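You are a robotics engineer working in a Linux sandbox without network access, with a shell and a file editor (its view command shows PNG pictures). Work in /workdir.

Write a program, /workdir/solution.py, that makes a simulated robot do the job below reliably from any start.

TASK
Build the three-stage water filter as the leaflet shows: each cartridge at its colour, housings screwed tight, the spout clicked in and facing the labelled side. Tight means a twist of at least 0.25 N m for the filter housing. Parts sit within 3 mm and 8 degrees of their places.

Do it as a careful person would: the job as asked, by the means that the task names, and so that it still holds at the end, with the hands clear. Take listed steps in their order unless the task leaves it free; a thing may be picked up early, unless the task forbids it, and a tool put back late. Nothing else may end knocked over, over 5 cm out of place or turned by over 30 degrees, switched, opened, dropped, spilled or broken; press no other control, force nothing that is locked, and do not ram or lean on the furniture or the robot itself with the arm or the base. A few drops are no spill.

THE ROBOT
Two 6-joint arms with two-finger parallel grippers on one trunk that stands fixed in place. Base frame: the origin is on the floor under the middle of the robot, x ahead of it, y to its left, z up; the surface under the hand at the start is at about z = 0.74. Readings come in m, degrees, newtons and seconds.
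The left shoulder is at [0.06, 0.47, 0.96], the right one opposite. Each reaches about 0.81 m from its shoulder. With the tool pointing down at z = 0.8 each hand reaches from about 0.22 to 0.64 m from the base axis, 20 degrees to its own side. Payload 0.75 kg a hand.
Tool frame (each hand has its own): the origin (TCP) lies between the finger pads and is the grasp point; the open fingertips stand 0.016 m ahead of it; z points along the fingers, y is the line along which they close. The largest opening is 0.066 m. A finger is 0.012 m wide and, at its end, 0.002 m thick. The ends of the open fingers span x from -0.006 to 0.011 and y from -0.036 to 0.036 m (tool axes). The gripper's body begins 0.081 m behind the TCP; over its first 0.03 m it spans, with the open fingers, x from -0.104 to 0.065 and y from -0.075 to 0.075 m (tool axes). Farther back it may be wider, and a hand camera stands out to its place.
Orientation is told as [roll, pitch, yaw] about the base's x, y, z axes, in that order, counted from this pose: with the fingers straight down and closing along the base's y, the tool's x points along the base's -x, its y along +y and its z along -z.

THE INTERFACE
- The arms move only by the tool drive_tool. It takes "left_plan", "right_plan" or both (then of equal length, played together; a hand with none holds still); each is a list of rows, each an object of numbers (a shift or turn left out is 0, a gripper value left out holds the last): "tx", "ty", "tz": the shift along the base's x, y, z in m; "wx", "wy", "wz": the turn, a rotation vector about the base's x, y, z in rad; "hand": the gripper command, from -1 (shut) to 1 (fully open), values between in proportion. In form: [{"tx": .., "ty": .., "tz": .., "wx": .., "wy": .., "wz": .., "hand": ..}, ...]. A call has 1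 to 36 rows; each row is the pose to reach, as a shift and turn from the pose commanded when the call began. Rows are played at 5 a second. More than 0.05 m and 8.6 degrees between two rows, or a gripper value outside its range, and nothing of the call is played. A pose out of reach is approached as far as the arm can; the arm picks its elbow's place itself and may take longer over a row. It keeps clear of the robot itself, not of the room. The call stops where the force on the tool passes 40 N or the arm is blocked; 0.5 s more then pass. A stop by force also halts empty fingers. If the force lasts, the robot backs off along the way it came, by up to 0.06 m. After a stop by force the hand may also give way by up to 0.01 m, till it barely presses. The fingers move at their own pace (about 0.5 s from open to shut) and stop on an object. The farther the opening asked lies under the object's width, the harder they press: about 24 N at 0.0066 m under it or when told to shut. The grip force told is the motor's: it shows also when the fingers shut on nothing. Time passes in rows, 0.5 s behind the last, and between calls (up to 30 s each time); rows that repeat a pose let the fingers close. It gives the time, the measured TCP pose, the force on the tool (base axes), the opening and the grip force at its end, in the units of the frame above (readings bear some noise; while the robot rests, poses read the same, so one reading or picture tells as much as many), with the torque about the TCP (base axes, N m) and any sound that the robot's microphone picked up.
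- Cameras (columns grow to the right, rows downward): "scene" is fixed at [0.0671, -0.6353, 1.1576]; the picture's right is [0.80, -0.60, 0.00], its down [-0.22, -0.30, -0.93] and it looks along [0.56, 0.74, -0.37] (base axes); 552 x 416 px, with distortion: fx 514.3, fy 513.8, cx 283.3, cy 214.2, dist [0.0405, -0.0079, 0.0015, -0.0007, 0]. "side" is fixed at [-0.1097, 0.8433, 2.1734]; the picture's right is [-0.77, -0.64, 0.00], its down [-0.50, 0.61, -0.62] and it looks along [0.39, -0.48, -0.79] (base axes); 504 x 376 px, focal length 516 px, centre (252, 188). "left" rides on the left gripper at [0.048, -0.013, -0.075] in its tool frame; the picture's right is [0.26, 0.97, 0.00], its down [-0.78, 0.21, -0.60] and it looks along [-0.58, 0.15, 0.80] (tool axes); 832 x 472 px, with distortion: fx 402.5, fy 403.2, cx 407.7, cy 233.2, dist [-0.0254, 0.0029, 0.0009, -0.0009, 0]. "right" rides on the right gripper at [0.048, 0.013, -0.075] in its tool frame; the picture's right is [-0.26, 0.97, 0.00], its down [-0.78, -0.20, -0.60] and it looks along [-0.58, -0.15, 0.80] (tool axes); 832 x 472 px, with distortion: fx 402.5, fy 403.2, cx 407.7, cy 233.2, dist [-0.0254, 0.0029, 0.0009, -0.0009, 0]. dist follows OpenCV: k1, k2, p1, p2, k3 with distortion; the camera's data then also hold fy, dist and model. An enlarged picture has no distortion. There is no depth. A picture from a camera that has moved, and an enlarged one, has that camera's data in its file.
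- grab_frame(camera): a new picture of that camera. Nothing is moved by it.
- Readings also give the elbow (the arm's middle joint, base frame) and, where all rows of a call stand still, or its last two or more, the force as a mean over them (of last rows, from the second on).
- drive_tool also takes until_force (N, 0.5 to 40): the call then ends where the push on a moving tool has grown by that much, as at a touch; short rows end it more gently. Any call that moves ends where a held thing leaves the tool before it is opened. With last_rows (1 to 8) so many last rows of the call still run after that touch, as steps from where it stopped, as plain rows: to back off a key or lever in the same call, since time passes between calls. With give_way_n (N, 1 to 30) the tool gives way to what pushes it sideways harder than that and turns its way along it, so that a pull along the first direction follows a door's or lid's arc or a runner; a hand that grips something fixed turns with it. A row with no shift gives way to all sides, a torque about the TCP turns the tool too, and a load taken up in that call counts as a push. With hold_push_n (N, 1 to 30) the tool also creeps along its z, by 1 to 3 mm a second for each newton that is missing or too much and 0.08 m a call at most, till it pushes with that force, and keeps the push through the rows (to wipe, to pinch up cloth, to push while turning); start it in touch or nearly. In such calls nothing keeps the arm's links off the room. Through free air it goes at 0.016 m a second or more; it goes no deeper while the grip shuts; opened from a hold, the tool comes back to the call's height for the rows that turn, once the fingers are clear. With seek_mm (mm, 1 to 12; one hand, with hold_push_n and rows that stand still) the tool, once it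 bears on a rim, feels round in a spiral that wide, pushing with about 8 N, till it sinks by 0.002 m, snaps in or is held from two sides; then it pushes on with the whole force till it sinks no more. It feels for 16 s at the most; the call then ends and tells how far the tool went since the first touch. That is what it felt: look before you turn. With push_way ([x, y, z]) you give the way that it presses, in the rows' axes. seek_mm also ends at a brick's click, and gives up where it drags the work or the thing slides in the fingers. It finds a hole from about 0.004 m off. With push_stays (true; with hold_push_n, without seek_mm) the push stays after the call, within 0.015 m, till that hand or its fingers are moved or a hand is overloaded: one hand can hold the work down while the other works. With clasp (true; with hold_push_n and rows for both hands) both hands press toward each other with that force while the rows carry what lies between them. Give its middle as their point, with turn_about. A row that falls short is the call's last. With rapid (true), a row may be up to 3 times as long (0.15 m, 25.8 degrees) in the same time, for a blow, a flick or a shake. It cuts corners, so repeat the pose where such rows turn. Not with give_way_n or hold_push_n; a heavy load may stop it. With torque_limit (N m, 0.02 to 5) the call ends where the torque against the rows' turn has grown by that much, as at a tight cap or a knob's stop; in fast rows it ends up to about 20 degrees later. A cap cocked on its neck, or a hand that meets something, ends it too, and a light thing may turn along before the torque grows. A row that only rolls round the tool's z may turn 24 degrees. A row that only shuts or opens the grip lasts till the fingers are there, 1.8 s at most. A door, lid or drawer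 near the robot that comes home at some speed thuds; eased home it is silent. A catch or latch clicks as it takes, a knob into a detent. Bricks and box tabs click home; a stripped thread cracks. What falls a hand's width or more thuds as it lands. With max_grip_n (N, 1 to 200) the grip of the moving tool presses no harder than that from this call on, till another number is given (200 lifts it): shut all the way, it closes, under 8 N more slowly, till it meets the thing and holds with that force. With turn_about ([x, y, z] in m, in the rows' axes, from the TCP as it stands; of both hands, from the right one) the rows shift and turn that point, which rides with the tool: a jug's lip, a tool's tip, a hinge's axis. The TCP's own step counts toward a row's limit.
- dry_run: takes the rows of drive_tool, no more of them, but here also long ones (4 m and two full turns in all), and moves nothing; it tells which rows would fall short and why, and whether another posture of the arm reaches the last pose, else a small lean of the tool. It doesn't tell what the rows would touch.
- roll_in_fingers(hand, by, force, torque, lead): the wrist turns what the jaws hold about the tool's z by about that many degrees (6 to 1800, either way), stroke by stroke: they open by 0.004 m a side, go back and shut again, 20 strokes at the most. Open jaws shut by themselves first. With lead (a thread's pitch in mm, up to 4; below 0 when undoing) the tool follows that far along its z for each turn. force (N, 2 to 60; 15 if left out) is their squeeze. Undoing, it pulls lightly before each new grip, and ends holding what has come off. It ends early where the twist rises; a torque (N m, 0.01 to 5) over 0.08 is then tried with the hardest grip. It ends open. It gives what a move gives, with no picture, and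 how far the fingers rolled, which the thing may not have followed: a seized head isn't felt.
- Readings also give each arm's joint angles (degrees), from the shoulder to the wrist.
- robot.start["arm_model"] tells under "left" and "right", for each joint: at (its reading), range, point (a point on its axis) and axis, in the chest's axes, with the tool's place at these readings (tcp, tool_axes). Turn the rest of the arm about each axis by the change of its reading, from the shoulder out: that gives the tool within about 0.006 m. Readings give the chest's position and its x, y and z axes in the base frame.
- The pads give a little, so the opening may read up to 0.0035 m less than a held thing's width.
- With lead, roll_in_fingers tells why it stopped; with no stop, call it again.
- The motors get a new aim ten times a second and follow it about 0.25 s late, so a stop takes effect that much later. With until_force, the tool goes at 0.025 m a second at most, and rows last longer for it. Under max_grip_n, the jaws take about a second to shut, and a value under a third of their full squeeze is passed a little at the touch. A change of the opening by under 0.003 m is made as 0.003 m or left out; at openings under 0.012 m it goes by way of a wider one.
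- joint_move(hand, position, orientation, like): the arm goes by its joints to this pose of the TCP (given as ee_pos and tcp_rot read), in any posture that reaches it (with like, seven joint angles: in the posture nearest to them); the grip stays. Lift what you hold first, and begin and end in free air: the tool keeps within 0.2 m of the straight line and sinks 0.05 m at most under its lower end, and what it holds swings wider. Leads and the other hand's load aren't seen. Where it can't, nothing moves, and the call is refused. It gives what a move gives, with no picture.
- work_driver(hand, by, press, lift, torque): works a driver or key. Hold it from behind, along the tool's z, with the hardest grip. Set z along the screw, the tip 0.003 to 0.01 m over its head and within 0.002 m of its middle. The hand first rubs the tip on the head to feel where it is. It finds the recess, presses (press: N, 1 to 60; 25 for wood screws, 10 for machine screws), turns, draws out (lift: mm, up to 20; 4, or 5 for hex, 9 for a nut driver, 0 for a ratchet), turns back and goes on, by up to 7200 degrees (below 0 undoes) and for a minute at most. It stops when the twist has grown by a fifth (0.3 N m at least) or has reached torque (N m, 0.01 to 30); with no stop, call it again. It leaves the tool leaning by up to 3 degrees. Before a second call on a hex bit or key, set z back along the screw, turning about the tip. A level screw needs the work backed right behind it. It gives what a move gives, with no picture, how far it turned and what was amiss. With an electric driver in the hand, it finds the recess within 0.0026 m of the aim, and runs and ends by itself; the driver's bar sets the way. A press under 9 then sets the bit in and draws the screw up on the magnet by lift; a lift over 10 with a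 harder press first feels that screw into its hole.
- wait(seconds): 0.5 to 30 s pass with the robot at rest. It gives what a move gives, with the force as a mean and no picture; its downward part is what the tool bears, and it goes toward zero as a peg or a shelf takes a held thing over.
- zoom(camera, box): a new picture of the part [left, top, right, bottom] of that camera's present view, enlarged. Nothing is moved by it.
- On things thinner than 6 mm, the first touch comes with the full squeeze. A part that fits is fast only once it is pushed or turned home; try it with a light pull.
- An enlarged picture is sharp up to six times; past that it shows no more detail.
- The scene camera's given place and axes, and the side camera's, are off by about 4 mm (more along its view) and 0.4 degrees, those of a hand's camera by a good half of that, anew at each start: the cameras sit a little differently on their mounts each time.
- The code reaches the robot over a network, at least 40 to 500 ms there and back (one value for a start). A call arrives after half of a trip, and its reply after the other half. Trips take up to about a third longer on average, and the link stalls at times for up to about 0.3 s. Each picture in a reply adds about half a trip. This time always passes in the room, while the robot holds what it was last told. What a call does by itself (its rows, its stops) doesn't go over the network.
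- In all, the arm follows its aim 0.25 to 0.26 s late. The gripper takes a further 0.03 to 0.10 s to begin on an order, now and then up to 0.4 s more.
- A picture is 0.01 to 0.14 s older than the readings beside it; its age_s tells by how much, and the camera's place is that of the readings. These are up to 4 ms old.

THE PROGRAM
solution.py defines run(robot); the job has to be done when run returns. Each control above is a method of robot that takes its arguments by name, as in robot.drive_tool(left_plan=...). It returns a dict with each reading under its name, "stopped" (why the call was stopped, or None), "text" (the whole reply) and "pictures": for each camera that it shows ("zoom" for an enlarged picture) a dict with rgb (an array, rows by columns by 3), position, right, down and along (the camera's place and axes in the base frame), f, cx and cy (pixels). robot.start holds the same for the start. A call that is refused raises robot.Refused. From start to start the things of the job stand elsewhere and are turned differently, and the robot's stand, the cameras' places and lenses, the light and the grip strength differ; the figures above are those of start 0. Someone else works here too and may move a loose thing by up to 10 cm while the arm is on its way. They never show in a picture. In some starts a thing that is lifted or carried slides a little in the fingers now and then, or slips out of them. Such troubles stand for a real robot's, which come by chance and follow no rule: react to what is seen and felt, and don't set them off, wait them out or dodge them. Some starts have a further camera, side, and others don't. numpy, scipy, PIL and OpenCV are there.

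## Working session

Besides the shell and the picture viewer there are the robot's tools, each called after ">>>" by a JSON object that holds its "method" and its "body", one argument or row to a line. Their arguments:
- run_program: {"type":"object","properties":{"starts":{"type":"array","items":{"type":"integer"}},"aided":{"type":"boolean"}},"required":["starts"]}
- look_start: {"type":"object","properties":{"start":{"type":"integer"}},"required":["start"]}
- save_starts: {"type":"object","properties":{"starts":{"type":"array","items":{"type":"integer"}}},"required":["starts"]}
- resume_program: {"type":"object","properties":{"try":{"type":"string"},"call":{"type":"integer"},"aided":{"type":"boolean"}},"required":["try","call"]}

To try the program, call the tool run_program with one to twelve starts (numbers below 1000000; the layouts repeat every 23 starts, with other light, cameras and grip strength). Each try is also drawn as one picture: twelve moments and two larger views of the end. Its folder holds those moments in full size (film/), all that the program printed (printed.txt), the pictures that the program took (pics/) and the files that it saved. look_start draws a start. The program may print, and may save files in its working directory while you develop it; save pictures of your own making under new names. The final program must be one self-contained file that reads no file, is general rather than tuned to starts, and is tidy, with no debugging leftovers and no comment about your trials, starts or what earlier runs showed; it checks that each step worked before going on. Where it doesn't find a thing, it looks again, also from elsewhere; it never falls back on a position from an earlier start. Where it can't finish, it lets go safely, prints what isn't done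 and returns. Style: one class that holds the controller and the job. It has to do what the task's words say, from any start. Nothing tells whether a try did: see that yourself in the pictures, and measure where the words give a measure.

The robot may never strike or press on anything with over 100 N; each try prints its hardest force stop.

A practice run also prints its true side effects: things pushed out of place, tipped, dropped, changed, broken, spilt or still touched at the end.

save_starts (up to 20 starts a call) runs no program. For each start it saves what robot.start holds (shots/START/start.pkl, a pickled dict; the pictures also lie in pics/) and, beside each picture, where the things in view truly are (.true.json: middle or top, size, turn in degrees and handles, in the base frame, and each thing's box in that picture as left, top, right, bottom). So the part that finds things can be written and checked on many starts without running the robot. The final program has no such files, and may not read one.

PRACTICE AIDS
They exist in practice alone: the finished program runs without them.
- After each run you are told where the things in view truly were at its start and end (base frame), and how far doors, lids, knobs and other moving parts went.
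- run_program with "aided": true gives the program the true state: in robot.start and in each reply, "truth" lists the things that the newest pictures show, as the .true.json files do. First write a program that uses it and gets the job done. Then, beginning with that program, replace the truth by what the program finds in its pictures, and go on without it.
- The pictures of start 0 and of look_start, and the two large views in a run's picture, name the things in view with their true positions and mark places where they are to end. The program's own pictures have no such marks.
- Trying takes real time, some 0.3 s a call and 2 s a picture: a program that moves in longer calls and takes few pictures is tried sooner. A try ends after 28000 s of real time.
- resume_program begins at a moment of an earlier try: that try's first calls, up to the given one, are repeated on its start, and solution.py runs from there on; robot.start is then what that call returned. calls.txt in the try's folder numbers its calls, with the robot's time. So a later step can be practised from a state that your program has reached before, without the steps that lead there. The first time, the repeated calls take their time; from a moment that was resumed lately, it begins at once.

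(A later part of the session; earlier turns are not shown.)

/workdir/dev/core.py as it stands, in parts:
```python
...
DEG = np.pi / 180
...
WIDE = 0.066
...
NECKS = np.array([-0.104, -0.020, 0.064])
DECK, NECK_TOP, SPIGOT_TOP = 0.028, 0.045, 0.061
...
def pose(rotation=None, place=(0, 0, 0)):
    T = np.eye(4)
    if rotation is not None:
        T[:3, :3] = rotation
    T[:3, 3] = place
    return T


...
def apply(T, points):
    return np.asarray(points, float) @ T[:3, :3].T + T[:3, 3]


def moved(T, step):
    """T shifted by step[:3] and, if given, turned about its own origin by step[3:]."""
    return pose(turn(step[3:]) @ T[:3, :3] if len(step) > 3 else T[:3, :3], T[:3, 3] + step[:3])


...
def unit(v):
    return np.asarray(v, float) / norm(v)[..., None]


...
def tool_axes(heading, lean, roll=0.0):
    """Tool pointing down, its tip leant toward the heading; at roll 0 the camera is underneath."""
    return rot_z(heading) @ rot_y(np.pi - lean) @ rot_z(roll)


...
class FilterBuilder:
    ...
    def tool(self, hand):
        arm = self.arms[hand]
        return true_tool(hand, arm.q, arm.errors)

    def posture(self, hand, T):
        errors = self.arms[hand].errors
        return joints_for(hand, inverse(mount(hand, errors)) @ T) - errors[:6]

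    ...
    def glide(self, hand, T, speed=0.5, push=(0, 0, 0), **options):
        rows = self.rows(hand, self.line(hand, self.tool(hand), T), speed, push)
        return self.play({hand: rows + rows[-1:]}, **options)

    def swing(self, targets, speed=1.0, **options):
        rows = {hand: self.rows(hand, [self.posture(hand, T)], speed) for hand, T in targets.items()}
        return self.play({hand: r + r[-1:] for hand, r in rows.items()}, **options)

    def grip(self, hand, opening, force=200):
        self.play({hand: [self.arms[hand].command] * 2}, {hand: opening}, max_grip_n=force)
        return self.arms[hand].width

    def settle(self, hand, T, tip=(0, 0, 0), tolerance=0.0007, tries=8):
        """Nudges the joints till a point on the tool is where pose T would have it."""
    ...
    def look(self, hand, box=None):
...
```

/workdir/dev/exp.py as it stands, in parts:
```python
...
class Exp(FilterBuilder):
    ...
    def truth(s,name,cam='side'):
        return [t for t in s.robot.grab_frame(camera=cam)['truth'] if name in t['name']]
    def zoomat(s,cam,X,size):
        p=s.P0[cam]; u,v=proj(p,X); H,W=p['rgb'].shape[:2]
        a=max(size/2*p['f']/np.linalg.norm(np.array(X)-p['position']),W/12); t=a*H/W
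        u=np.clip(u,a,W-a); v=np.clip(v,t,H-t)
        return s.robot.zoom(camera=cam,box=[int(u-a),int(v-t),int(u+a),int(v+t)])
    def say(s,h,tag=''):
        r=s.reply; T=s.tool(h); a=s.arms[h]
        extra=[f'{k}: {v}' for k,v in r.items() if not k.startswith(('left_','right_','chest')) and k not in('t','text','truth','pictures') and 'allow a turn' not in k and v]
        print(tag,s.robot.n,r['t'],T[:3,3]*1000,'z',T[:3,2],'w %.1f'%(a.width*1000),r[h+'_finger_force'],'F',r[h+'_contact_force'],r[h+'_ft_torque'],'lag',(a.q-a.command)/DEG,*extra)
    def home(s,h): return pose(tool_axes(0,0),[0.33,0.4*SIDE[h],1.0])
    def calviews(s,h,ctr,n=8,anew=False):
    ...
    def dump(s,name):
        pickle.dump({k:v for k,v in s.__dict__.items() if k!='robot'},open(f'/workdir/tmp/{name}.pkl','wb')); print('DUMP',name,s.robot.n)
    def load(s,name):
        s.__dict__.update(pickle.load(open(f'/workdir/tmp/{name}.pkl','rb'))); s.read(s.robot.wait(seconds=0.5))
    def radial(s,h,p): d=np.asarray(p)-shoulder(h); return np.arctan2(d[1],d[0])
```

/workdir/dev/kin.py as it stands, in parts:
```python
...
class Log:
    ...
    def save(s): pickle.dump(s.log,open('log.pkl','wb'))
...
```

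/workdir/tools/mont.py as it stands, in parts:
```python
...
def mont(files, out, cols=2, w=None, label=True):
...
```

```bash
cd /workdir; cat dev/exp.py; cat solution.py; cat dev/kin.py; cat tools/truth.py; cat tools/mont.py; nproc; free -g
```

```text
from core import *
import core, pickle, time
from kin import Log, proj
np.set_printoptions(precision=2,suppress=True,linewidth=200)
class Exp(FilterBuilder):
    def __init__(s,robot):
        super().__init__(Log(robot)); s.robot.note=lambda:{h:dict(cmd=a.command.copy(),err=a.errors.copy(),q=a.q.copy(),width=a.width) for h,a in s.arms.items()}
    def truth(s,name,cam='side'):
        return [t for t in s.robot.grab_frame(camera=cam)['truth'] if name in t['name']]
    def zoomat(s,cam,X,size):
        p=s.P0[cam]; u,v=proj(p,X); H,W=p['rgb'].shape[:2]
        a=max(size/2*p['f']/np.linalg.norm(np.array(X)-p['position']),W/12); t=a*H/W
        u=np.clip(u,a,W-a); v=np.clip(v,t,H-t)
        return s.robot.zoom(camera=cam,box=[int(u-a),int(v-t),int(u+a),int(v+t)])
    def say(s,h,tag=''):
        r=s.reply; T=s.tool(h); a=s.arms[h]
        extra=[f'{k}: {v}' for k,v in r.items() if not k.startswith(('left_','right_','chest')) and k not in('t','text','truth','pictures') and 'allow a turn' not in k and v]
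        print(tag,s.robot.n,r['t'],T[:3,3]*1000,'z',T[:3,2],'w %.1f'%(a.width*1000),r[h+'_finger_force'],'F',r[h+'_contact_force'],r[h+'_ft_torque'],'lag',(a.q-a.command)/DEG,*extra)
    def home(s,h): return pose(tool_axes(0,0),[0.33,0.4*SIDE[h],1.0])
    def calviews(s,h,ctr,n=8,anew=False):
        rng=np.random.default_rng(1); v=s.look(h); Q=[]
        necks=apply(s.base,DOTS[6::7]) if s.base_places and not anew else np.array([ctr]*3)
        while len(Q)<n:
            T=pose(tool_axes(-SIDE[h]*rng.uniform(20,80)*DEG,rng.uniform(-8,45)*DEG,rng.uniform(-170,170)*DEG),np.array(ctr)*[1,1,0]+[rng.uniform(-.25,.1),SIDE[h]*rng.uniform(-.1,.25),rng.uniform(0.86,1.0)])
            q=s.posture(h,T)
            if joint_margin(q)<4*DEG: continue
            pts=apply(T,[[0,0,.02],[-.11,0,-.08],[.07,0,-.07],[0,.08,-.08],[0,-.08,-.08]])
            if (pts[:,2]<0.84).any() or ((pts[:,1]<-0.13)&(pts[:,2]<0.92)).any() or ((pts[:,1]>0.28)&(pts[:,2]<0.89)).any() or (pts[:,0]>0.68).any() or (pts[:,0]<0.2).any(): continue
            C=T@CAMERA_MOUNT[h]; uv=project(v,necks,C)
            if h=='left': uv[:,0]=816-uv[:,0]
            vis=(uv[:,1]>40)&(uv[:,0]>140)&(uv[:,0]<700)&((uv[:,1]<100)|((uv[:,0]<500)&(uv[:,1]<160))|((uv[:,0]>310)&(uv[:,0]<520)&(uv[:,1]<400)))
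            if vis.sum()<3 or np.linalg.norm(C[:3,3]-ctr)>0.3: continue
            Q.append((q[5],T))
        for _,T in sorted(Q,key=lambda t:t[0]):
            s.swing({h:T}); ok=s.note_base(s.look(h),anew); anew=anew and not ok
        print(h,[(x.count,round(x.miss,1)) for x in s.sightings if x.hand==h],s.arms[h].errors[:6]/DEG,s.arms[h].errors[11:14]*1000,s.base_places[-1]*[1000,1000,1/DEG])
        s.glide(h,pose(s.tool(h)[:3,:3],[0.35,0.2*SIDE[h],1.0]),1); s.swing({h:s.home(h)})
    def dump(s,name):
        pickle.dump({k:v for k,v in s.__dict__.items() if k!='robot'},open(f'/workdir/tmp/{name}.pkl','wb')); print('DUMP',name,s.robot.n)
    def load(s,name):
        s.__dict__.update(pickle.load(open(f'/workdir/tmp/{name}.pkl','rb'))); s.read(s.robot.wait(seconds=0.5))
    def radial(s,h,p): d=np.asarray(p)-shoulder(h); return np.arctan2(d[1],d[0])
import sys; sys.path.insert(0,'/workdir/dev')
from exp import *
def run(robot):
    c=Exp(robot); c.load('a14')
    try:
        h='left'
        rings=sorted([np.array(t['centre']) for t in c.truth('ring')],key=lambda p:p[0])
        for k,(w,f) in enumerate(((0.0,200),(0.053,200),(0.0,3))):
            p=rings[k]*[1,1,0]+[0,0,0.7533]; R=tool_axes(-55*DEG,28*DEG); tip=np.array([0.001,0,0.012]); T=pose(R,p-R@tip)
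            c.swing({h:moved(T,[0,0,0.12])}); c.look(h); c.glide(h,moved(T,[0,0,.015])); print(c.settle(h,moved(T,[0,0,.015]))); c.glide(h,T,0.2); print(c.settle(h,T)); c.say(h); c.look(h)
            c.grip(h,w,f); c.say(h,'grip'); c.glide(h,moved(T,[0,0,.08])); c.say(h); c.look(h)
            p=apply(c.base,[NECKS[2-k],0,DECK+0.005]); R=tool_axes(c.radial(h,p),28*DEG); T=pose(R,p-R@tip)
            c.glide(h,moved(T,[0,0,.06])); c.glide(h,moved(T,[0,0,.022]),.3); print(c.settle(h,moved(T,[0,0,.022]))); c.look(h)
            c.glide(h,T,0.1); c.say(h,'down'); c.look(h); c.zoomat('scene',p,0.15)
            c.grip(h,WIDE); c.glide(h,moved(T,[0,0,0.1])); c.zoomat('scene',p,0.15)
        for k,name in enumerate(('white','black','orange')):
            p=np.array(c.truth(name)[0]['centre'])*[1,1,0]+[0,0,0.836-0.012]; R=tool_axes(c.radial(h,p),28*DEG); tip=np.array([0.001,0,0.004]); T=pose(R,p-R@tip)
            c.swing({h:moved(T,[0,0,0.1])}); c.glide(h,T,0.3); print(c.settle(h,T))
            c.grip(h,0); c.say(h,'grip'); c.glide(h,moved(T,[0,0,.12])); c.say(h); c.look(h)
            p=apply(c.base,[NECKS[k],0,NECK_TOP+0.08]); R=tool_axes(c.radial(h,p),28*DEG); T=pose(R,p-R@tip); foot=tip-0.08*R[2]
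            c.glide(h,moved(T,[0,0,.08])); c.glide(h,moved(T,[0,0,.022]),.3); print(c.settle(h,moved(T,[0,0,.022]),foot)); c.zoomat('scene',p-0.05*UP,0.2)
            c.glide(h,T,0.1); c.say(h,'down'); print(T[:3,3]*1000); c.zoomat('scene',p-0.05*UP,0.2)
            c.glide(h,T,0.1,push=-8*UP); c.say(h,'push')
            c.glide(h,c.tool(h)); c.grip(h,WIDE); c.glide(h,moved(T,[0,0,0.08])); c.zoomat('scene',p-0.05*UP,0.2)
        c.swing({h:c.home(h)}); print([(t['name'],t['centre'],t['tilt'],t['foot_top_z']) for t in c.truth('')]); c.dump('b14')
    finally: c.robot.save()
import numpy as np, pickle, time
from scipy.spatial.transform import Rotation as Rot
np.set_printoptions(precision=4,suppress=True,linewidth=200)
D=np.pi/180
SIDE={'left':1,'right':-1}
L1=0.30585; A1=11.22*D; L2=0.3; L3=0.1997
def Rx(a): c,s=np.cos(a),np.sin(a); return np.array([[1,0,0],[0,c,-s],[0,s,c]])
def Ry(a): c,s=np.cos(a),np.sin(a); return np.array([[c,0,s],[0,1,0],[-s,0,c]])
def Rz(a): c,s=np.cos(a),np.sin(a); return np.array([[c,-s,0],[s,c,0],[0,0,1]])
DOWN=np.diag([-1.,1,-1])
def pose(R,p):
    T=np.eye(4);T[:3,:3]=R;T[:3,3]=p;return T
def inv(T): return pose(T[:3,:3].T,-T[:3,:3].T@T[:3,3])
def rv(R): return Rot.from_matrix(R).as_rotvec()
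def ex(w): return Rot.from_rotvec(w).as_matrix()
def shoulder(h): return np.array([0.06,0.47*SIDE[h],0.96])
def fk(h,q):
    R1=Rz(q[0]); e=shoulder(h)+R1@Ry(q[1]+A1)@[0,0,L1]
    R3=R1@Ry(q[1]+q[2]); w=e+R3[:,2]*L2
    R=R3@Rz(q[3])@Ry(q[4])@Rz(q[5])
    return pose(R,w+R[:,2]*L3)
def jac(h,q):
    R1=Rz(q[0]); s=shoulder(h); e=s+R1@Ry(q[1]+A1)@[0,0,L1]
    R3=R1@Ry(q[1]+q[2]); w=e+R3[:,2]*L2; R4=R3@Rz(q[3]); R=R4@Ry(q[4]); p=w+R[:,2]*L3
    ax=np.array([[0,0,1],R1[:,1],R1[:,1],R3[:,2],R4[:,1],R[:,2]]); pt=np.array([s,s,e,w,w,w])
    return np.vstack([np.cross(ax,p-pt).T,ax.T])
def ik(h,T):
    w=T[:3,3]-T[:3,2]*L3-shoulder(h); r=np.hypot(w[0],w[1]); d=np.linalg.norm(w)
    c=(d*d-L1*L1-L2*L2)/(2*L1*L2)
    if abs(c)>1: return None
    b=np.arccos(c); q0=np.arctan2(w[1],w[0])
    u=np.arctan2(r,w[2])-np.arctan2(L2*np.sin(b),L1+L2*np.cos(b))
    M=(Rz(q0)@Ry(u+b)).T@T[:3,:3]
    return np.array([q0,u-A1,b+A1,np.arctan2(M[1,2],M[0,2]),np.arccos(np.clip(M[2,2],-1,1)),np.arctan2(M[2,1],-M[2,0])])
def readq(r,h):
    q=np.array(r[h+'_joint angles'])[[0,1,3,4,5,6]]*D
    if h=='left': q*=[-1,1,1,-1,1,-1]
    return q
def readT(r,h): return pose(Rot.from_euler('xyz',r[h+'_tcp_rot'],degrees=True).as_matrix()@DOWN,r[h+'_ee_pos'])
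def diff(A,B): return np.r_[A[:3,3]-B[:3,3],rv(A[:3,:3]@B[:3,:3].T)]
def fineq(r,h):
    q=readq(r,h); T=readT(r,h); J=jac(h,q); W=np.array([1/4e-5]*3+[1/(0.04*D)]*3)
    s=shoulder(h); e=s+Rz(q[0])@Ry(q[1]+A1)@[0,0,L1]
    A=np.vstack([J*W[:,None],np.eye(6)/(0.04*D)]); b=np.r_[diff(T,fk(h,q))*W,np.zeros(6)]
    return q+np.linalg.lstsq(A,b,rcond=None)[0]
def tool(az,tilt,roll): return Rz(az*D)@Ry(np.pi-tilt*D)@Rz(roll*D)
class Log:
    def __init__(s,robot): s.r=robot; s.start=robot.start; s.Refused=robot.Refused; s.log=[]; s.n=0; s.t0=time.time(); s.note=None
    def __getattr__(s,name):
        def f(**kw):
            s.n+=1
            r=getattr(s.r,name)(**kw)
            d={k:v for k,v in r.items() if k!='pictures'}; d['cams']={c:{k:v for k,v in p.items() if k!='rgb'} for c,p in r.get('pictures',{}).items()}
            s.log.append(dict(n=s.n,call=name,kw=kw,r=d,wall=time.time()-s.t0,note=s.note() if s.note else None)); return r
        return f
    def save(s): pickle.dump(s.log,open('log.pkl','wb'))
class Simple:
    def __init__(s,robot):
        s.r=Log(robot); s.last=robot.start; s.cmd={h:readT(robot.start,h) for h in SIDE}
        s.r.note=lambda:{h:s.cmd[h].copy() for h in SIDE}
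    def jm(s,h,T):
        s.cmd[h]=T.copy()
        s.last=s.r.joint_move(hand=h,position=T[:3,3].tolist(),orientation=Rot.from_matrix(T[:3,:3]@DOWN).as_euler('xyz',degrees=True).tolist()); return s.last
    def play(s,paths,hand=None,**kw):
        n=max(len(p) for p in paths.values())
        for i in range(0,n,36):
            plans={}
            for h,p in paths.items():
                p=(list(p)+[p[-1]]*(n-len(p)))[i:i+36]
                plans[h+'_plan']=[dict(zip(('tx','ty','tz','wx','wy','wz'),map(float,diff(T,s.cmd[h]))),**({} if hand is None else dict(hand=float(hand/0.033-1)))) for T in p]
                s.cmd[h]=p[-1].copy()
            s.last=s.r.drive_tool(**plans,**kw)
            if s.last['stopped']: print('STOP',s.last['stopped']); break
        return s.last
    def jpath(s,h,q1,speed=1):
        q0=ik(h,s.cmd[h]); n=1
        while True:
            P=[fk(h,q0+(q1-q0)*i/n) for i in range(n+1)]
            d=np.array([diff(a,b) for a,b in zip(P[1:],P)])
            if np.linalg.norm(d[:,:3],axis=1).max()<0.04*speed and np.linalg.norm(d[:,3:],axis=1).max()<8*D*speed: return P[1:]
            n+=1
    def goq(s,speed=1,**q): return s.play({h:s.jpath(h,v,speed) for h,v in q.items()})
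    def line(s,h,T,step=0.02,**kw):
        d=diff(T,s.cmd[h]); n=max(1,int(np.ceil(max(np.linalg.norm(d[:3])/step,np.linalg.norm(d[3:])/(7*D))))); T0=s.cmd[h]
        return s.play({h:[pose(ex(d[3:]*i/n)@T0[:3,:3],T0[:3,3]+d[:3]*i/n) for i in range(1,n+1)]},**kw)
def proj(p,X):
    X=np.asarray(X,float)-p['position']; z=X@np.asarray(p['along']); x=X@np.asarray(p['right'])/z; y=X@np.asarray(p['down'])/z
    if p.get('dist') is not None:
        k1,k2,p1,p2,k3=p['dist']; r2=x*x+y*y; k=1+r2*(k1+r2*(k2+r2*k3))
        x,y=x*k+2*p1*x*y+p2*(r2+2*x*x),y*k+p1*(r2+2*y*y)+2*p2*x*y
    return np.stack([p['f']*x+p['cx'],p.get('fy',p['f'])*y+p['cy']],-1)
def zoomat(c,cam,X,size):
    p=c.r.start['pictures'][cam]; u,v=proj(p,X); H,W=p['rgb'].shape[:2]
    s=max(size/2*p['f']/np.linalg.norm(np.array(X)-p['position']),W/12); t=s*H/W
    u=np.clip(u,s,W-s); v=np.clip(v,t,H-t)
    return c.r.zoom(camera=cam,box=[int(u-s),int(v-t),int(u+s),int(v+t)])
def camT(p): 
    R=np.array([p['right'],p['down'],p['along']],float).T; U,_,V=np.linalg.svd(R); return pose(U@V,p['position'])
LIM=np.array([[-175,175],[-104,70],[20,178],[-175,175],[-105,126],[-175,175]])*D
import cv2, json, glob
def loadpic(f):
    p=json.load(open(f[:-4]+'.json')); p={k:(np.array(v,float) if isinstance(v,list) else v) for k,v in p.items()}; p['rgb']=cv2.imread(f)[:,:,::-1].copy(); return p
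def rays(p,uv):
    uv=np.asarray(uv,float).reshape(-1,1,2); K=np.array([[p['f'],0,p['cx']],[0,p.get('fy',p['f']),p['cy']],[0,0,1]])
    n=cv2.undistortPoints(uv,K,np.array(p['dist']) if p.get('dist') is not None else None).reshape(-1,2)
    return n[:,:1]*p['right']+n[:,1:]*p['down']+p['along']
def onz(p,uv,z):
    d=rays(p,uv); return p['position']+d*((z-p['position'][2])/d[:,2:])
def tri(obs):
    A=0;b=0
    for p,uv in obs:
        d=rays(p,uv)[0]; d/=np.linalg.norm(d); M=np.eye(3)-np.outer(d,d); A=A+M; b=b+M@p['position']
    return np.linalg.solve(A,b)
def runpics(run):
    L=pickle.load(open(run+'/log.pkl','rb')); F=sorted((f for f in glob.glob(run+'/pics/*.png') if '/000_' not in f),key=lambda f:int(f.split('/')[-1].split('_')[0])); out=[]; last=None
    for e in L:
        if 't' in e['r']: last=e
        if e['call'] in('grab_frame','zoom'): out.append(dict(file=F[len(out)],cam=e['kw']['camera'],call=e['call'],r=last['r'] if last else None,e=e))
    return out
import json,glob,pickle
def truth(s):
    d={}
    for f in glob.glob(f'/workdir/shots/{s}/pics/*.true.json'):
        for t in json.load(open(f))['things']:
            d[(t['name'],tuple(t['centre']))]=t
    return sorted(d.values(),key=lambda t:t['name'])
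if __name__=='__main__':
  for s in range(20):
    st=pickle.load(open(f'/workdir/shots/{s}/start.pkl','rb'))
    print(s, list(st['pictures']), st['pictures']['scene']['position'])
    print('   '+'; '.join(f"{t['name'].replace('filter ','').replace('cartridge','c').replace('sealing ','')} {t['centre'][0]:.2f},{t['centre'][1]:.2f}"+(f" y{t['yaw']:.0f}" if t['tilt']>5 or t['name'].split()[-1] in('base','tray','spout') else '')+(f" T{t['tilt']}" if t['tilt']>5 else '') for t in truth(s)))
import sys, cv2, numpy as np
def mont(files, out, cols=2, w=None, label=True):
    ims=[cv2.imread(f) if isinstance(f,str) else f for f in files]
    if w: ims=[cv2.resize(i,(w,int(i.shape[0]*w/i.shape[1])),interpolation=cv2.INTER_AREA if w<i.shape[1] else cv2.INTER_CUBIC) for i in ims]
    H=max(i.shape[0] for i in ims); W=max(i.shape[1] for i in ims)
    rows=(len(ims)+cols-1)//cols
    M=np.zeros((rows*H,cols*W,3),np.uint8)
    for k,i in enumerate(ims):
        r,c=divmod(k,cols); M[r*H:r*H+i.shape[0],c*W:c*W+i.shape[1]]=i
        if label and isinstance(files[k],str):
            p=files[k].split('/')
            t=(p[-3]+'/' if len(p)>2 else '')+p[-1][:-4]
            cv2.putText(M,t,(c*W+3,r*H+14),0,0.45,(0,0,0),3);cv2.putText(M,t,(c*W+3,r*H+14),0,0.45,(0,255,255),1)
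    cv2.imwrite(out,M)
if __name__=='__main__':
    mont(sys.argv[4:],sys.argv[1],int(sys.argv[2]),int(sys.argv[3]) or None)
2
               total        used        free      shared  buff/cache   available
Mem:               3           0           3           0           0           3
Swap:              0           0           0
```

```bash
cd /workdir; python tools/mont.py tmp/a.png 2 800 start0/pics/000_scene.png start0/pics/000_side.png start0/pics/000_left.png start0/pics/000_right.png; python tools/truth.py; cat runs/008_start14/calls.txt | tail -5; cat shots/14/pics/000_side.true.json | head -c 3000
```

```text
0 ['scene', 'right', 'left', 'side'] [ 0.0671 -0.6353  1.1576]
   black c 0.46,0.36; c tray 0.56,0.33 y-80; base 0.50,0.04 y151; housing 0.35,-0.21 y-125 T90; housing 0.57,-0.20; housing 0.66,-0.19; spout 0.58,-0.30 y-87; housing tray 0.58,-0.24 y-87; orange c 0.55,0.38; ring 0.48,0.27; ring 0.56,0.28; ring 0.65,0.30; white c 0.63,0.39
1 ['scene', 'right', 'left', 'side'] [0.0171 1.1055 1.3677]
   black c 0.46,0.40; base 0.52,0.01 y-13; housing 0.47,-0.30 y87 T90; housing 0.57,-0.24; housing 0.65,-0.23; spout 0.57,-0.34 y-87; orange c 0.55,0.42; ring 0.48,0.31; ring 0.56,0.32; ring 0.65,0.34; white c 0.63,0.43
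2 ['scene', 'right', 'left', 'side'] [ 0.1403 -0.7084  1.1381]
   black c 0.48,0.41; c tray 0.57,0.36 y-93; base 0.56,0.04 y94; housing 0.47,-0.24 y-103 T90; housing 0.58,-0.22; housing 0.67,-0.23; spout 0.57,-0.32 y-93; housing tray 0.57,-0.27 y-93; orange c 0.57,0.41; ring 0.48,0.32; ring 0.57,0.32; ring 0.66,0.31; white c 0.66,0.41
3 ['scene', 'right', 'left', 'side'] [ 0.2227 -0.8179  1.1664]
   black c 0.47,0.32; c tray 0.55,0.26 y-98; base 0.52,-0.02 y179; housing 0.40,-0.33 y83 T90; housing 0.58,-0.31; housing 0.67,-0.32; spout 0.57,-0.41 y-94; housing tray 0.58,-0.36 y-94; orange c 0.56,0.31; ring 0.46,0.23; ring 0.55,0.21; ring 0.63,0.20; white c 0.65,0.29
4 ['scene', 'right', 'left', 'side'] [ 0.197  -1.0984  1.1258]
   black c 0.48,0.43; base 0.48,-0.00 y-146; housing 0.47,-0.21; housing 0.56,-0.21; housing 0.64,-0.20; spout 0.56,-0.31 y-87; orange c 0.57,0.43; ring 0.49,0.33; ring 0.58,0.34; ring 0.66,0.34; white c 0.66,0.43
5 ['scene', 'right', 'left', 'side'] [-0.802   1.2913  1.6299]
   black c 0.47,0.33; base 0.48,-0.08 y11; housing 0.40,-0.31 y97 T90; housing 0.58,-0.32; housing 0.67,-0.32; spout 0.58,-0.42 y-91; orange c 0.55,0.33; ring 0.46,0.24; ring 0.55,0.23; ring 0.64,0.23; white c 0.64,0.33
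6 ['scene', 'right', 'left', 'side'] [-0.0853 -0.9698  1.22  ]
   black c 0.47,0.39; base 0.52,0.08 y-9; housing 0.47,-0.29 y84 T90; housing 0.57,-0.22; housing 0.66,-0.23; spout 0.56,-0.32 y-96; orange c 0.56,0.38; ring 0.47,0.29; ring 0.56,0.28; ring 0.64,0.28; white c 0.65,0.37
7 ['scene', 'right', 'left', 'side'] [ 0.2069 -0.7646  1.1009]
   black c 0.47,0.43; c tray 0.56,0.37 y-94; base 0.60,0.04 y71; housing 0.49,-0.26 y2 T90; housing 0.55,-0.24; housing 0.63,-0.25; spout 0.53,-0.34 y-98; housing tray 0.54,-0.28 y-98; orange c 0.56,0.42; ring 0.46,0.33; ring 0.55,0.33; ring 0.64,0.32; white c 0.65,0.41
8 ['scene', 'right', 'left', 'side'] [ 0.0285 -1.0969  1.3152]
   black c 0.48,0.37; base 0.50,0.02 y-57; housing 0.48,-0.26; housing 0.57,-0.28; housing 0.65,-0.29; spout 0.55,-0.38 y-100; housing tray 0.56,-0.32 y-100; orange c 0.57,0.37; ring 0.48,0.28; ring 0.56,0.27; ring 0.65,0.27; white c 0.66,0.36
9 ['scene', 'right', 'left', 'side'] [-0.3021 -1.7196  1.295 ]
   black c 0.47,0.34; base 0.53,-0.05 y63; housing 0.45,-0.34 y90 T90; housing 0.55,-0.30; housing 0.64,-0.30; spout 0.54,-0.40 y-95; orange c 0.56,0.33; ring 0.46,0.25; ring 0.55,0.24; ring 0.64,0.23; white c 0.65,0.32
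10 ['scene', 'right', 'left', 'side'] [ 0.085  -0.778   1.1676]
   black c 0.46,0.32; base 0.52,-0.04 y-112; housing 0.40,-0.31 y-101 T90; housing 0.58,-0.29; housing 0.67,-0.29; spout 0.58,-0.39 y-88; housing tray 0.58,-0.34 y-88; orange c 0.55,0.32; ring 0.47,0.22; ring 0.55,0.23; ring 0.64,0.23; white c 0.64,0.33
11 ['scene', 'right', 'left', 'side'] [-0.3909  0.8253  1.4595]
   black c 0.46,0.41; c tray 0.55,0.38 y-81; base 0.52,0.04 y-41; housing 0.45,-0.25 y-93 T90; housing 0.55,-0.21; housing 0.64,-0.21; spout 0.55,-0.31 y-91; orange c 0.54,0.43; ring 0.47,0.32; ring 0.56,0.34; ring 0.65,0.35; white c 0.63,0.44
12 ['scene', 'right', 'left', 'side'] [0.0869 0.7724 1.1458]
   black c 0.47,0.41; c tray 0.55,0.35 y-94; base 0.56,0.07 y152; housing 0.48,-0.22 y-115 T90; housing 0.57,-0.21; housing 0.66,-0.22; spout 0.56,-0.30 y-97; housing tray 0.57,-0.25 y-97; orange c 0.56,0.40; ring 0.46,0.31; ring 0.55,0.31; ring 0.64,0.30; white c 0.64,0.39
13 ['scene', 'right', 'left', 'side'] [-0.1479  1.5077  1.2693]
   black c 0.46,0.41; c tray 0.55,0.37 y-85; base 0.57,0.04 y-113; housing 0.47,-0.22; housing 0.56,-0.23; housing 0.65,-0.24; spout 0.55,-0.33 y-97; orange c 0.54,0.42; ring 0.46,0.32; ring 0.55,0.32; ring 0.64,0.33; white c 0.63,0.42
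14 ['scene', 'right', 'left', 'side'] [ 0.101  -1.0934  1.1315]
   black c 0.46,0.37; c tray 0.56,0.33 y-86; base 0.47,0.03 y-166; housing 0.40,-0.26 y-97 T90; housing 0.58,-0.23; housing 0.67,-0.23; spout 0.58,-0.33 y-90; housing tray 0.58,-0.27 y-90; orange c 0.55,0.38; ring 0.47,0.28; ring 0.56,0.28; ring 0.65,0.29; white c 0.64,0.39
15 ['scene', 'right', 'left', 'side'] [ 0.1181 -0.7735  1.3568]
   black c 0.49,0.32; base 0.49,-0.00 y32; housing 0.46,-0.38 y114 T90; housing 0.54,-0.32; housing 0.63,-0.31; spout 0.55,-0.42 y-82; orange c 0.58,0.31; ring 0.48,0.23; ring 0.57,0.22; ring 0.65,0.21; white c 0.66,0.30
16 ['scene', 'right', 'left', 'side'] [-0.0623 -0.8865  1.2308]
   black c 0.48,0.44; c tray 0.56,0.38 y-99; base 0.54,0.10 y28; housing 0.39,-0.20 y-105 T90; housing 0.58,-0.22; housing 0.67,-0.21; spout 0.58,-0.32 y-87; orange c 0.57,0.42; ring 0.47,0.34; ring 0.56,0.33; ring 0.64,0.32; white c 0.66,0.41
17 ['scene', 'right', 'left', 'side'] [0.2733 0.7492 1.2433]
   black c 0.48,0.35; c tray 0.56,0.29 y-99; base 0.51,-0.01 y-34; housing 0.42,-0.31; housing 0.56,-0.27; housing 0.64,-0.27; spout 0.56,-0.37 y-88; housing tray 0.56,-0.32 y-88; orange c 0.57,0.34; ring 0.47,0.26; ring 0.56,0.24; ring 0.64,0.23; white c 0.66,0.32
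18 ['scene', 'right', 'left', 'side'] [ 0.1724 -0.8065  1.1125]
   black c 0.49,0.37; c tray 0.57,0.32 y-95; base 0.49,0.02 y-116; housing 0.47,-0.35 y-72 T90; housing 0.56,-0.28; housing 0.65,-0.28; spout 0.56,-0.38 y-91; housing tray 0.56,-0.33 y-91; orange c 0.57,0.37; ring 0.48,0.28; ring 0.57,0.27; ring 0.66,0.26; white c 0.66,0.36
19 ['scene', 'right', 'left', 'side'] [-0.0116  1.0052  1.4427]
   black c 0.52,0.36; c tray 0.61,0.32 y-83; base 0.53,0.03 y-5; housing 0.50,-0.32 y-109 T90; housing 0.61,-0.29; housing 0.70,-0.31; spout 0.59,-0.39 y-104; orange c 0.60,0.37; ring 0.53,0.26; ring 0.61,0.27; ring 0.70,0.28; white c 0.69,0.38
201 292.1 s drive_tool
202 294.5 s drive_tool
203 294.6 s zoom
204 298.1 s drive_tool
205 298.2 s grab_frame
{"time_s": 0.0, "things": [{"name": "filter base", "centre": [0.475, 0.031, 0.77], "size": [0.3, 0.1, 0.061], "yaw": -166.0, "tilt": 0, "foot_top_z": [0.74, 0.801], "box": [214, 196, 334, 241]}, {"name": "sealing ring", "centre": [0.47, 0.277, 0.753], "size": [0.057, 0.057, 0.005], "yaw": -86.0, "tilt": 0, "foot_top_z": [0.751, 0.756], "box": [215, 285, 240, 308]}, {"name": "white filter cartridge", "centre": [0.639, 0.385, 0.79], "size": [0.037, 0.039, 0.092], "yaw": -86.0, "tilt": 0, "foot_top_z": [0.744, 0.836], "box": [127, 277, 151, 311]}, {"name": "sealing ring", "centre": [0.558, 0.284, 0.753], "size": [0.057, 0.057, 0.005], "yaw": -86.0, "tilt": 0, "foot_top_z": [0.751, 0.756], "box": [182, 271, 207, 293]}, {"name": "black filter cartridge", "centre": [0.463, 0.372, 0.79], "size": [0.037, 0.039, 0.092], "yaw": -86.0, "tilt": 0, "foot_top_z": [0.744, 0.836], "box": [197, 307, 218, 341]}, {"name": "sealing ring", "centre": [0.646, 0.29, 0.753], "size": [0.057, 0.057, 0.005], "yaw": -86.0, "tilt": 0, "foot_top_z": [0.751, 0.756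], "box": [151, 258, 175, 280]}, {"name": "orange filter cartridge", "centre": [0.551, 0.378, 0.79], "size": [0.037, 0.039, 0.092], "yaw": -86.0, "tilt": 0, "foot_top_z": [0.744, 0.836], "box": [161, 292, 184, 326]}, {"name": "filter housing", "centre": [0.395, -0.257, 0.768], "size": [0.056, 0.056, 0.115], "yaw": -97.0, "tilt": 90, "foot_top_z": [0.739, 0.796], "box": [327, 137, 364, 174]}, {"name": "filter housing", "centre": [0.583, -0.226, 0.801], "size": [0.056, 0.056, 0.115], "yaw": -90.0, "tilt": 0, "foot_top_z": [0.744, 0.859], "box": [272, 109, 293, 151]}, {"name": "filter housing", "centre": [0.671, -0.225, 0.801], "size": [0.056, 0.056, 0.115], "yaw": -90.0, "tilt": 0, "foot_top_z": [0.744, 0.859], "box": [245, 99, 265, 140]}, {"name": "filter spout", "centre": [0.583, -0.326, 0.818], "size": [0.02, 0.078, 0.149], "yaw": -90.0, "tilt": 2, "foot_top_z": [0.742, 0.894], "box": [285, 85, 311, 112]}, {"name": "cartridge tray", "centre": [0.555, 0.329, 0.747], "size": [0.21, 0.27, 0.014], "yaw": -86.0, "tilt": 0, "foot_top_z": [0.74, 0.754], "box": [114, 245, 255, 362]}, {"name": "housing tray", "centre": [0.584, -0.271, 0.751], "size": [0.21, 0.27, 0.022], "yaw": -90.0, "tilt": 0, "foot_top_z": [0.74, 0.762], "box": [233, 98, 340, 173]}]}
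```

View /workdir/tmp/a.png

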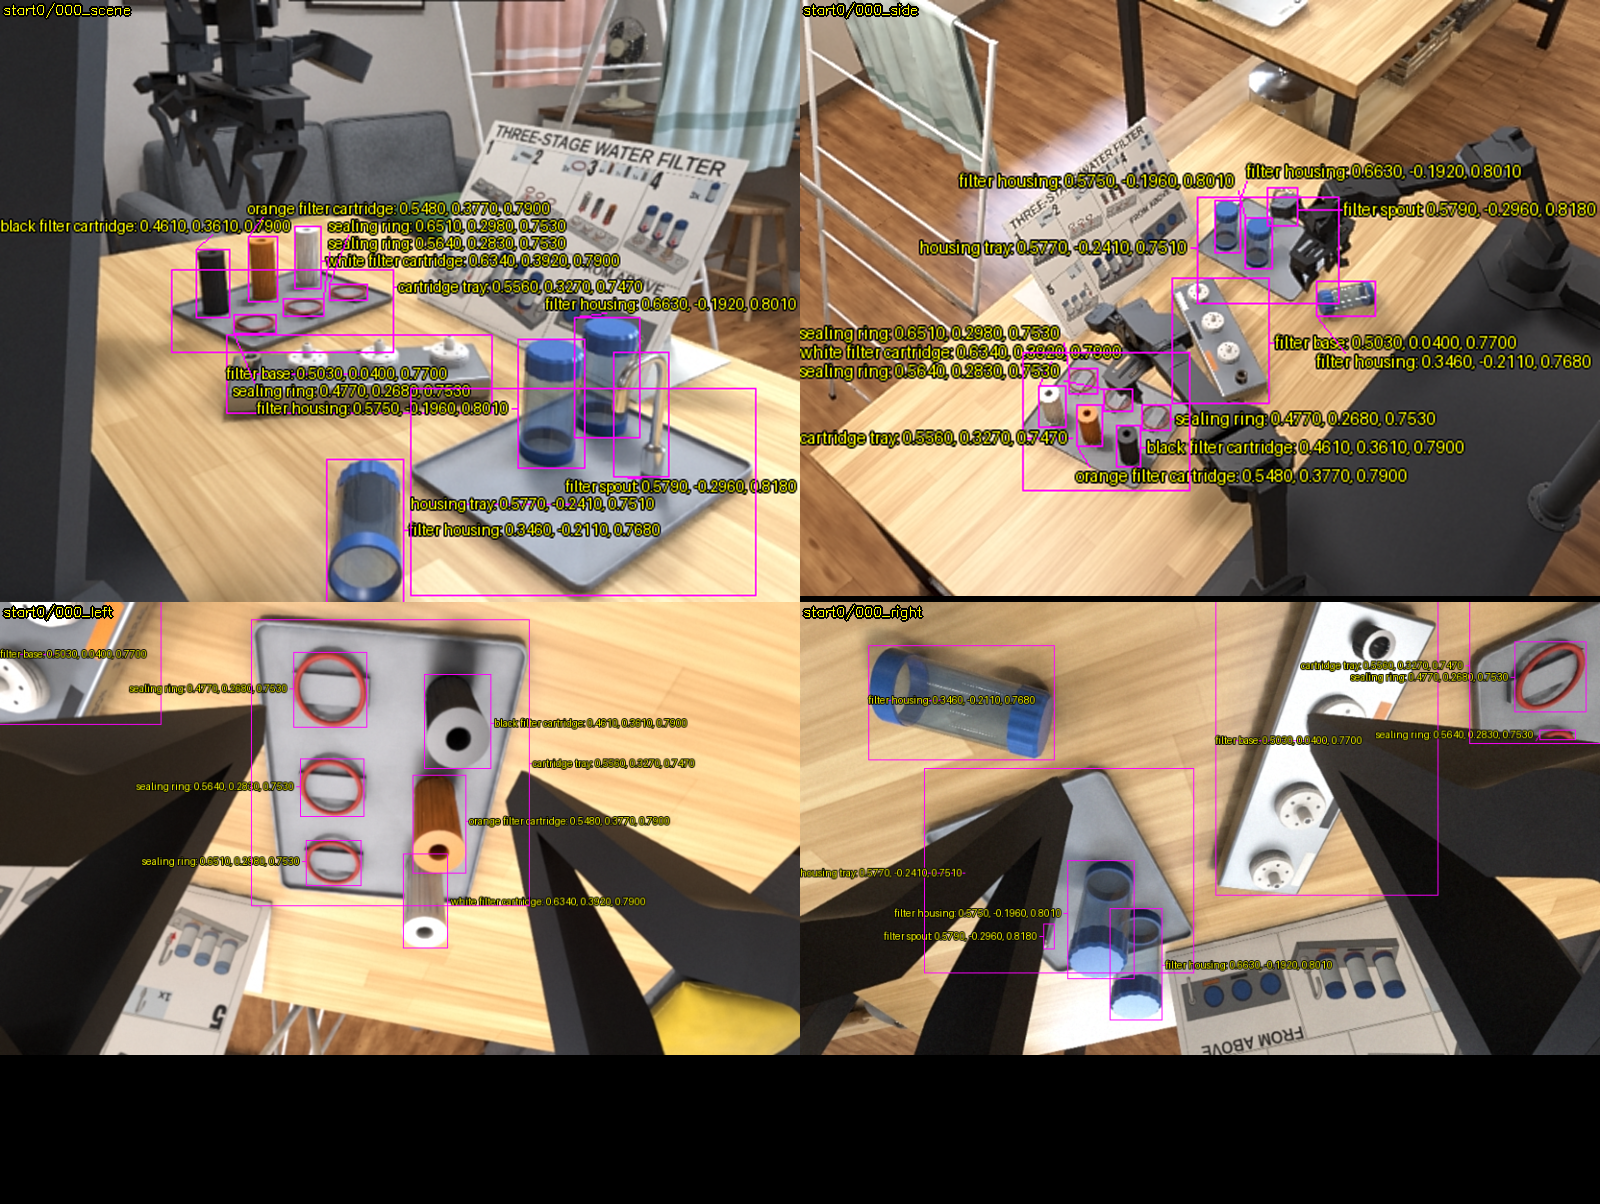

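```bash
cd /workdir; ls runs/008_start14/pics/*.png | xargs -n1 basename | tr '\n' ' '; python - <<'E'
import sys; sys.path.insert(0,'tools')
from mont import mont
import glob
F=sorted(glob.glob('runs/008_start14/pics/*_left.png'))
F=[f for f in F if '/000_' not in f]
print(len(F))
mont(F[-8:],'tmp/a.png',2,800)
E
```

```text
056_side.png 058_left.png 071_left.png 075_left.png 081_left.png 084_left.png 085_zoom.png 088_zoom.png 091_left.png 107_left.png 111_left.png 124_left.png 126_left.png 127_zoom.png 131_zoom.png 133_left.png 147_left.png 150_left.png 156_left.png 158_left.png 159_zoom.png 163_zoom.png 164_side.png 179_left.png 189_zoom.png 191_zoom.png 197_zoom.png 198_side.png 203_left.png 209_zoom.png 211_zoom.png 217_zoom.png 218_side.png 227_left.png 231_zoom.png 233_zoom.png 239_zoom.png 241_side.png 18
```

View /workdir/tmp/a.png

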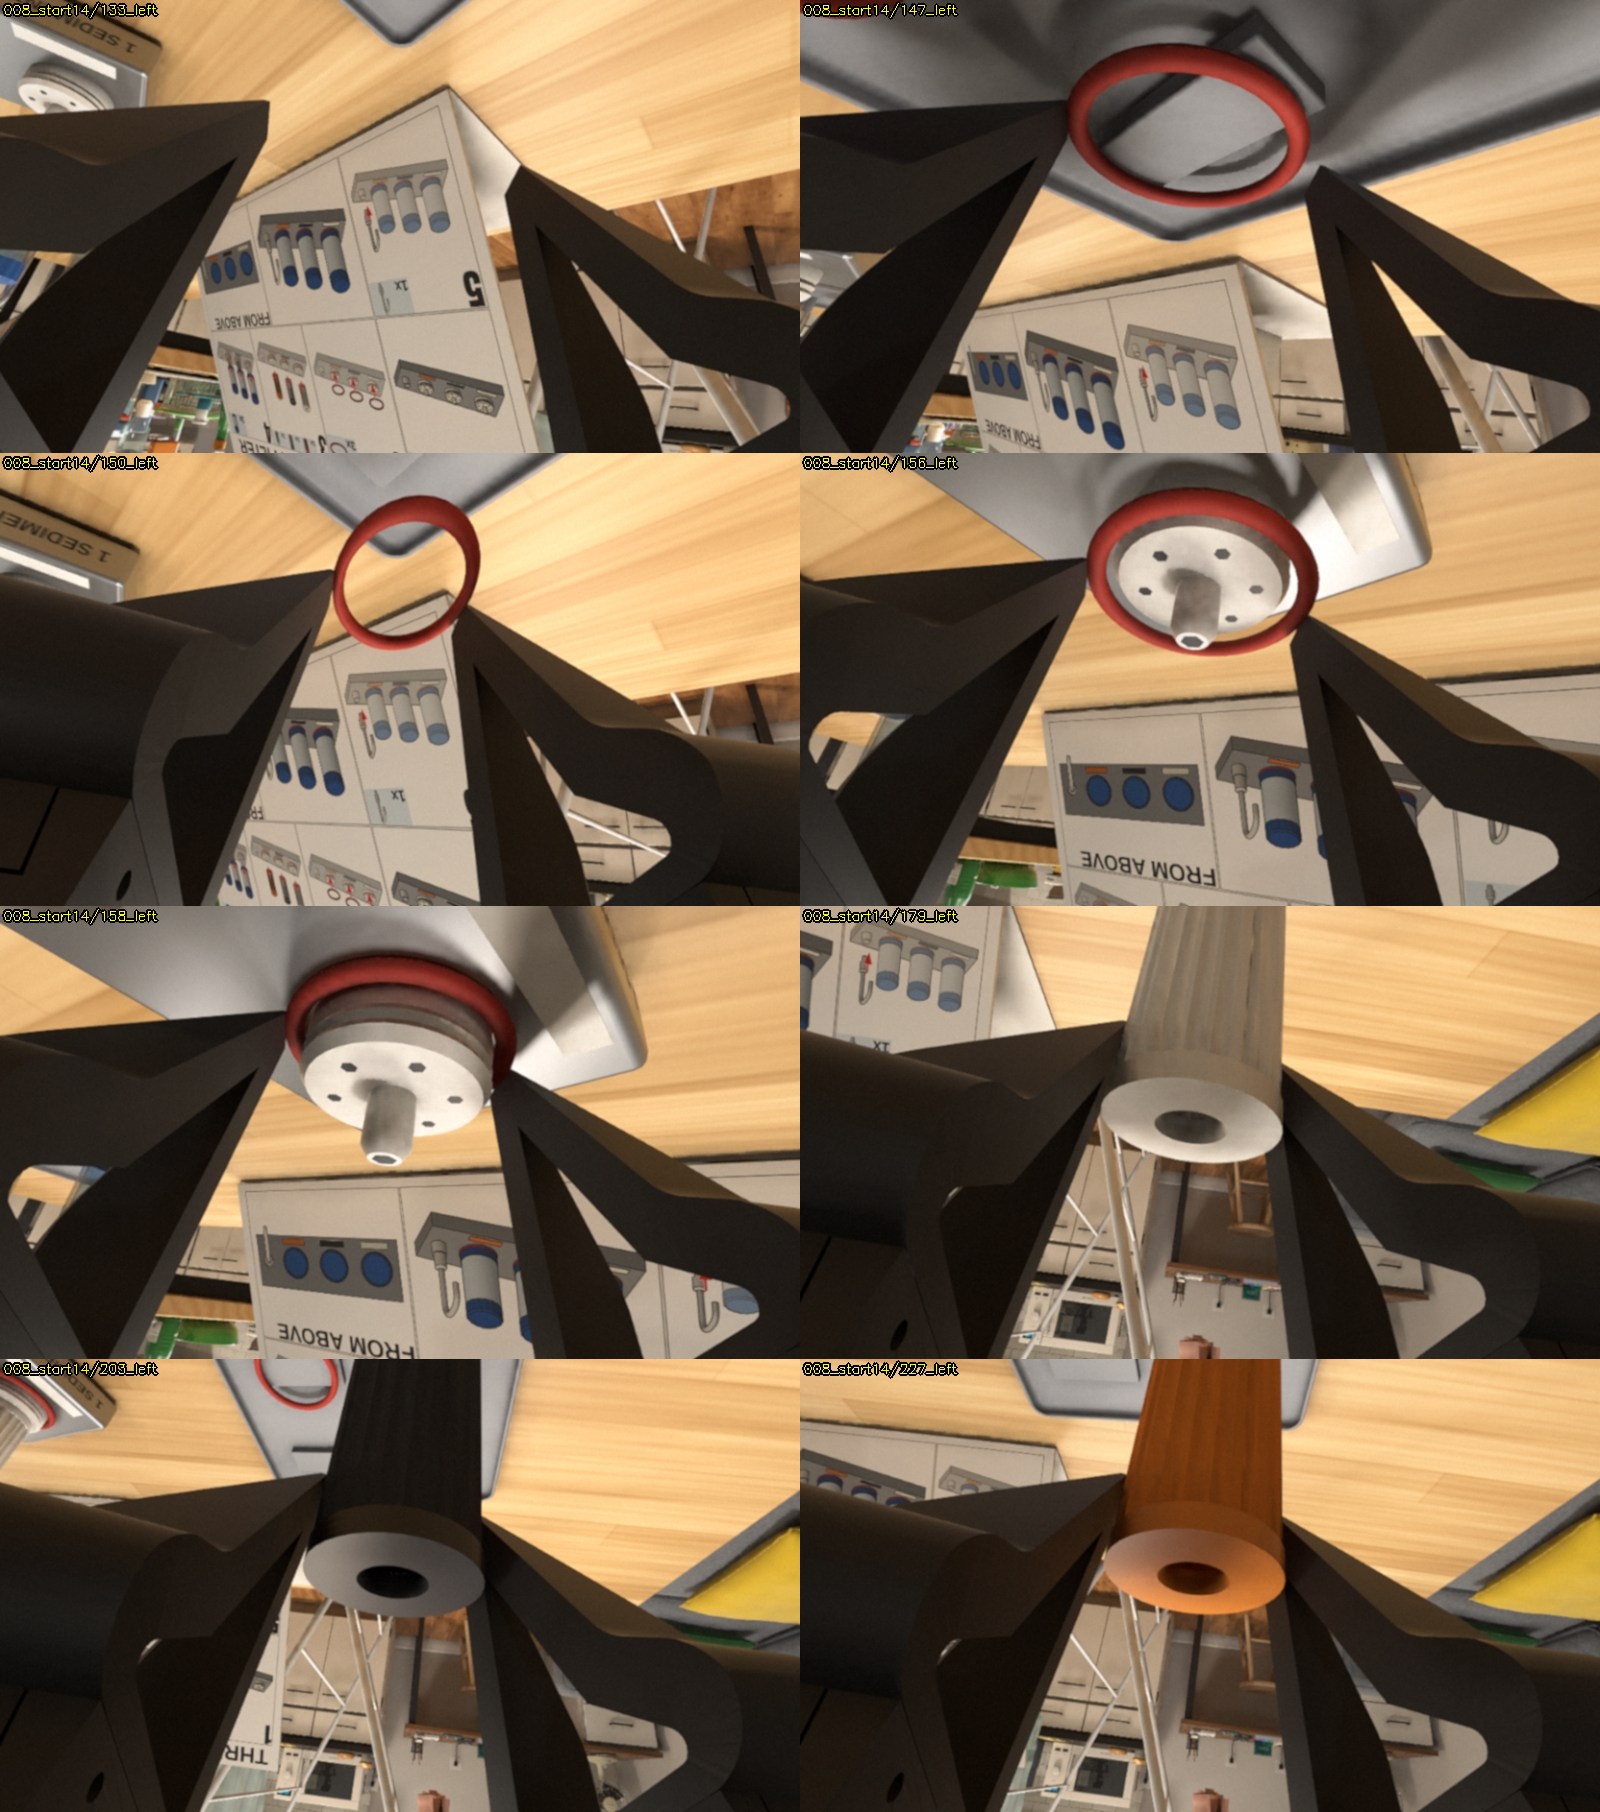

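```bash
cd /workdir; cat > solution.py <<'E'
import sys; sys.path.insert(0,'/workdir/dev')
from exp import *
def run(robot):
    c=Exp(robot); c.load('a14')
    try:
        h='right'
        p=apply(c.base,[NECKS[2],0,DECK+0.008]); R=tool_axes(c.radial(h,p),25*DEG); tip=np.array([0.001,0,0.012]); T=pose(R,p-R@tip)
        c.swing({h:moved(T,[0,0,0.1])}); c.glide(h,T,0.3); print(c.settle(h,T)); c.grip(h,0); c.say(h,'grip')
        d=np.array([-0.115,-0.1,0]); 
        for k in (1,2,3):
            c.glide(h,moved(T,d*k/3),0.15,push=unit(d)*10); c.say(h,'drag'); c.look(h); print(c.truth('base'))
        c.glide(h,c.tool(h),.2); c.grip(h,WIDE); c.glide(h,moved(c.tool(h),[0,0,.12]))
        t=c.truth('base')[0]; print(t)
        c.calviews('right',t['centre'],8,True); c.calviews('left',t['centre'],8); c.dump('c14')
        h='left'
        rings=sorted([np.array(t['centre']) for t in c.truth('ring')],key=lambda p:p[0])
        for k in range(3):
            p=rings[k]*[1,1,0]+[0,0,0.7533]; R=tool_axes(20*DEG,28*DEG); tip=np.array([0.001,0,0.012]); 
            if k==2: R=tool_axes(-10*DEG,28*DEG)
            T=pose(R,p-R@tip); print(c.posture(h,T)/DEG)
            c.swing({h:moved(T,[0,0,0.12])}); c.look(h); c.glide(h,moved(T,[0,0,.015])); print(c.settle(h,moved(T,[0,0,.015]))); c.glide(h,T,0.2); print(c.settle(h,T,tries=2)); c.say(h); c.look(h)
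            c.grip(h,0,3); c.say(h,'grip'); c.glide(h,moved(T,[0,0,.08])); c.say(h); c.look(h)
            p=apply(c.base,[NECKS[2-k],0,DECK+0.005]); R=tool_axes(c.radial(h,p),28*DEG); T=pose(R,p-R@tip)
            c.glide(h,moved(T,[0,0,.06])); c.glide(h,moved(T,[0,0,.022]),.3); print(c.settle(h,moved(T,[0,0,.022]))); c.look(h)
            c.glide(h,T,0.1); c.say(h,'down'); c.look(h)
            c.grip(h,WIDE); c.glide(h,moved(T,[0,0,0.1])); c.zoomat('scene',p,0.15)
        c.dump('d14')
        for k,name in enumerate(('white','black','orange')):
            p=np.array(c.truth(name)[0]['centre'])*[1,1,0]+[0,0,0.836-0.012]; R=tool_axes(c.radial(h,p),28*DEG); tip=np.array([0.001,0,0.004]); T=pose(R,p-R@tip)
            c.swing({h:moved(T,[0,0,0.1])}); c.glide(h,T,0.3); print(c.settle(h,T))
            c.grip(h,0); c.glide(h,moved(T,[0,0,.16]))
            p=apply(c.base,[NECKS[k],0,NECK_TOP+0.08]); R=tool_axes(c.radial(h,p),28*DEG); T=pose(R,p-R@tip); foot=tip-0.08*R[2]
            c.glide(h,moved(T,[0,0,.11])); c.glide(h,moved(T,[0,0,.022]),.3); print(c.settle(h,moved(T,[0,0,.022]),foot))
            c.glide(h,T,0.1); c.say(h,'down')
            c.grip(h,WIDE); c.glide(h,moved(T,[0,0,0.08]))
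        c.swing({h:c.home(h)}); print([(t['name'],t['centre'],t['tilt'],t['foot_top_z']) for t in c.truth('')]); c.dump('e14')
    finally: c.robot.save()
E
```

```text
(no output)
```

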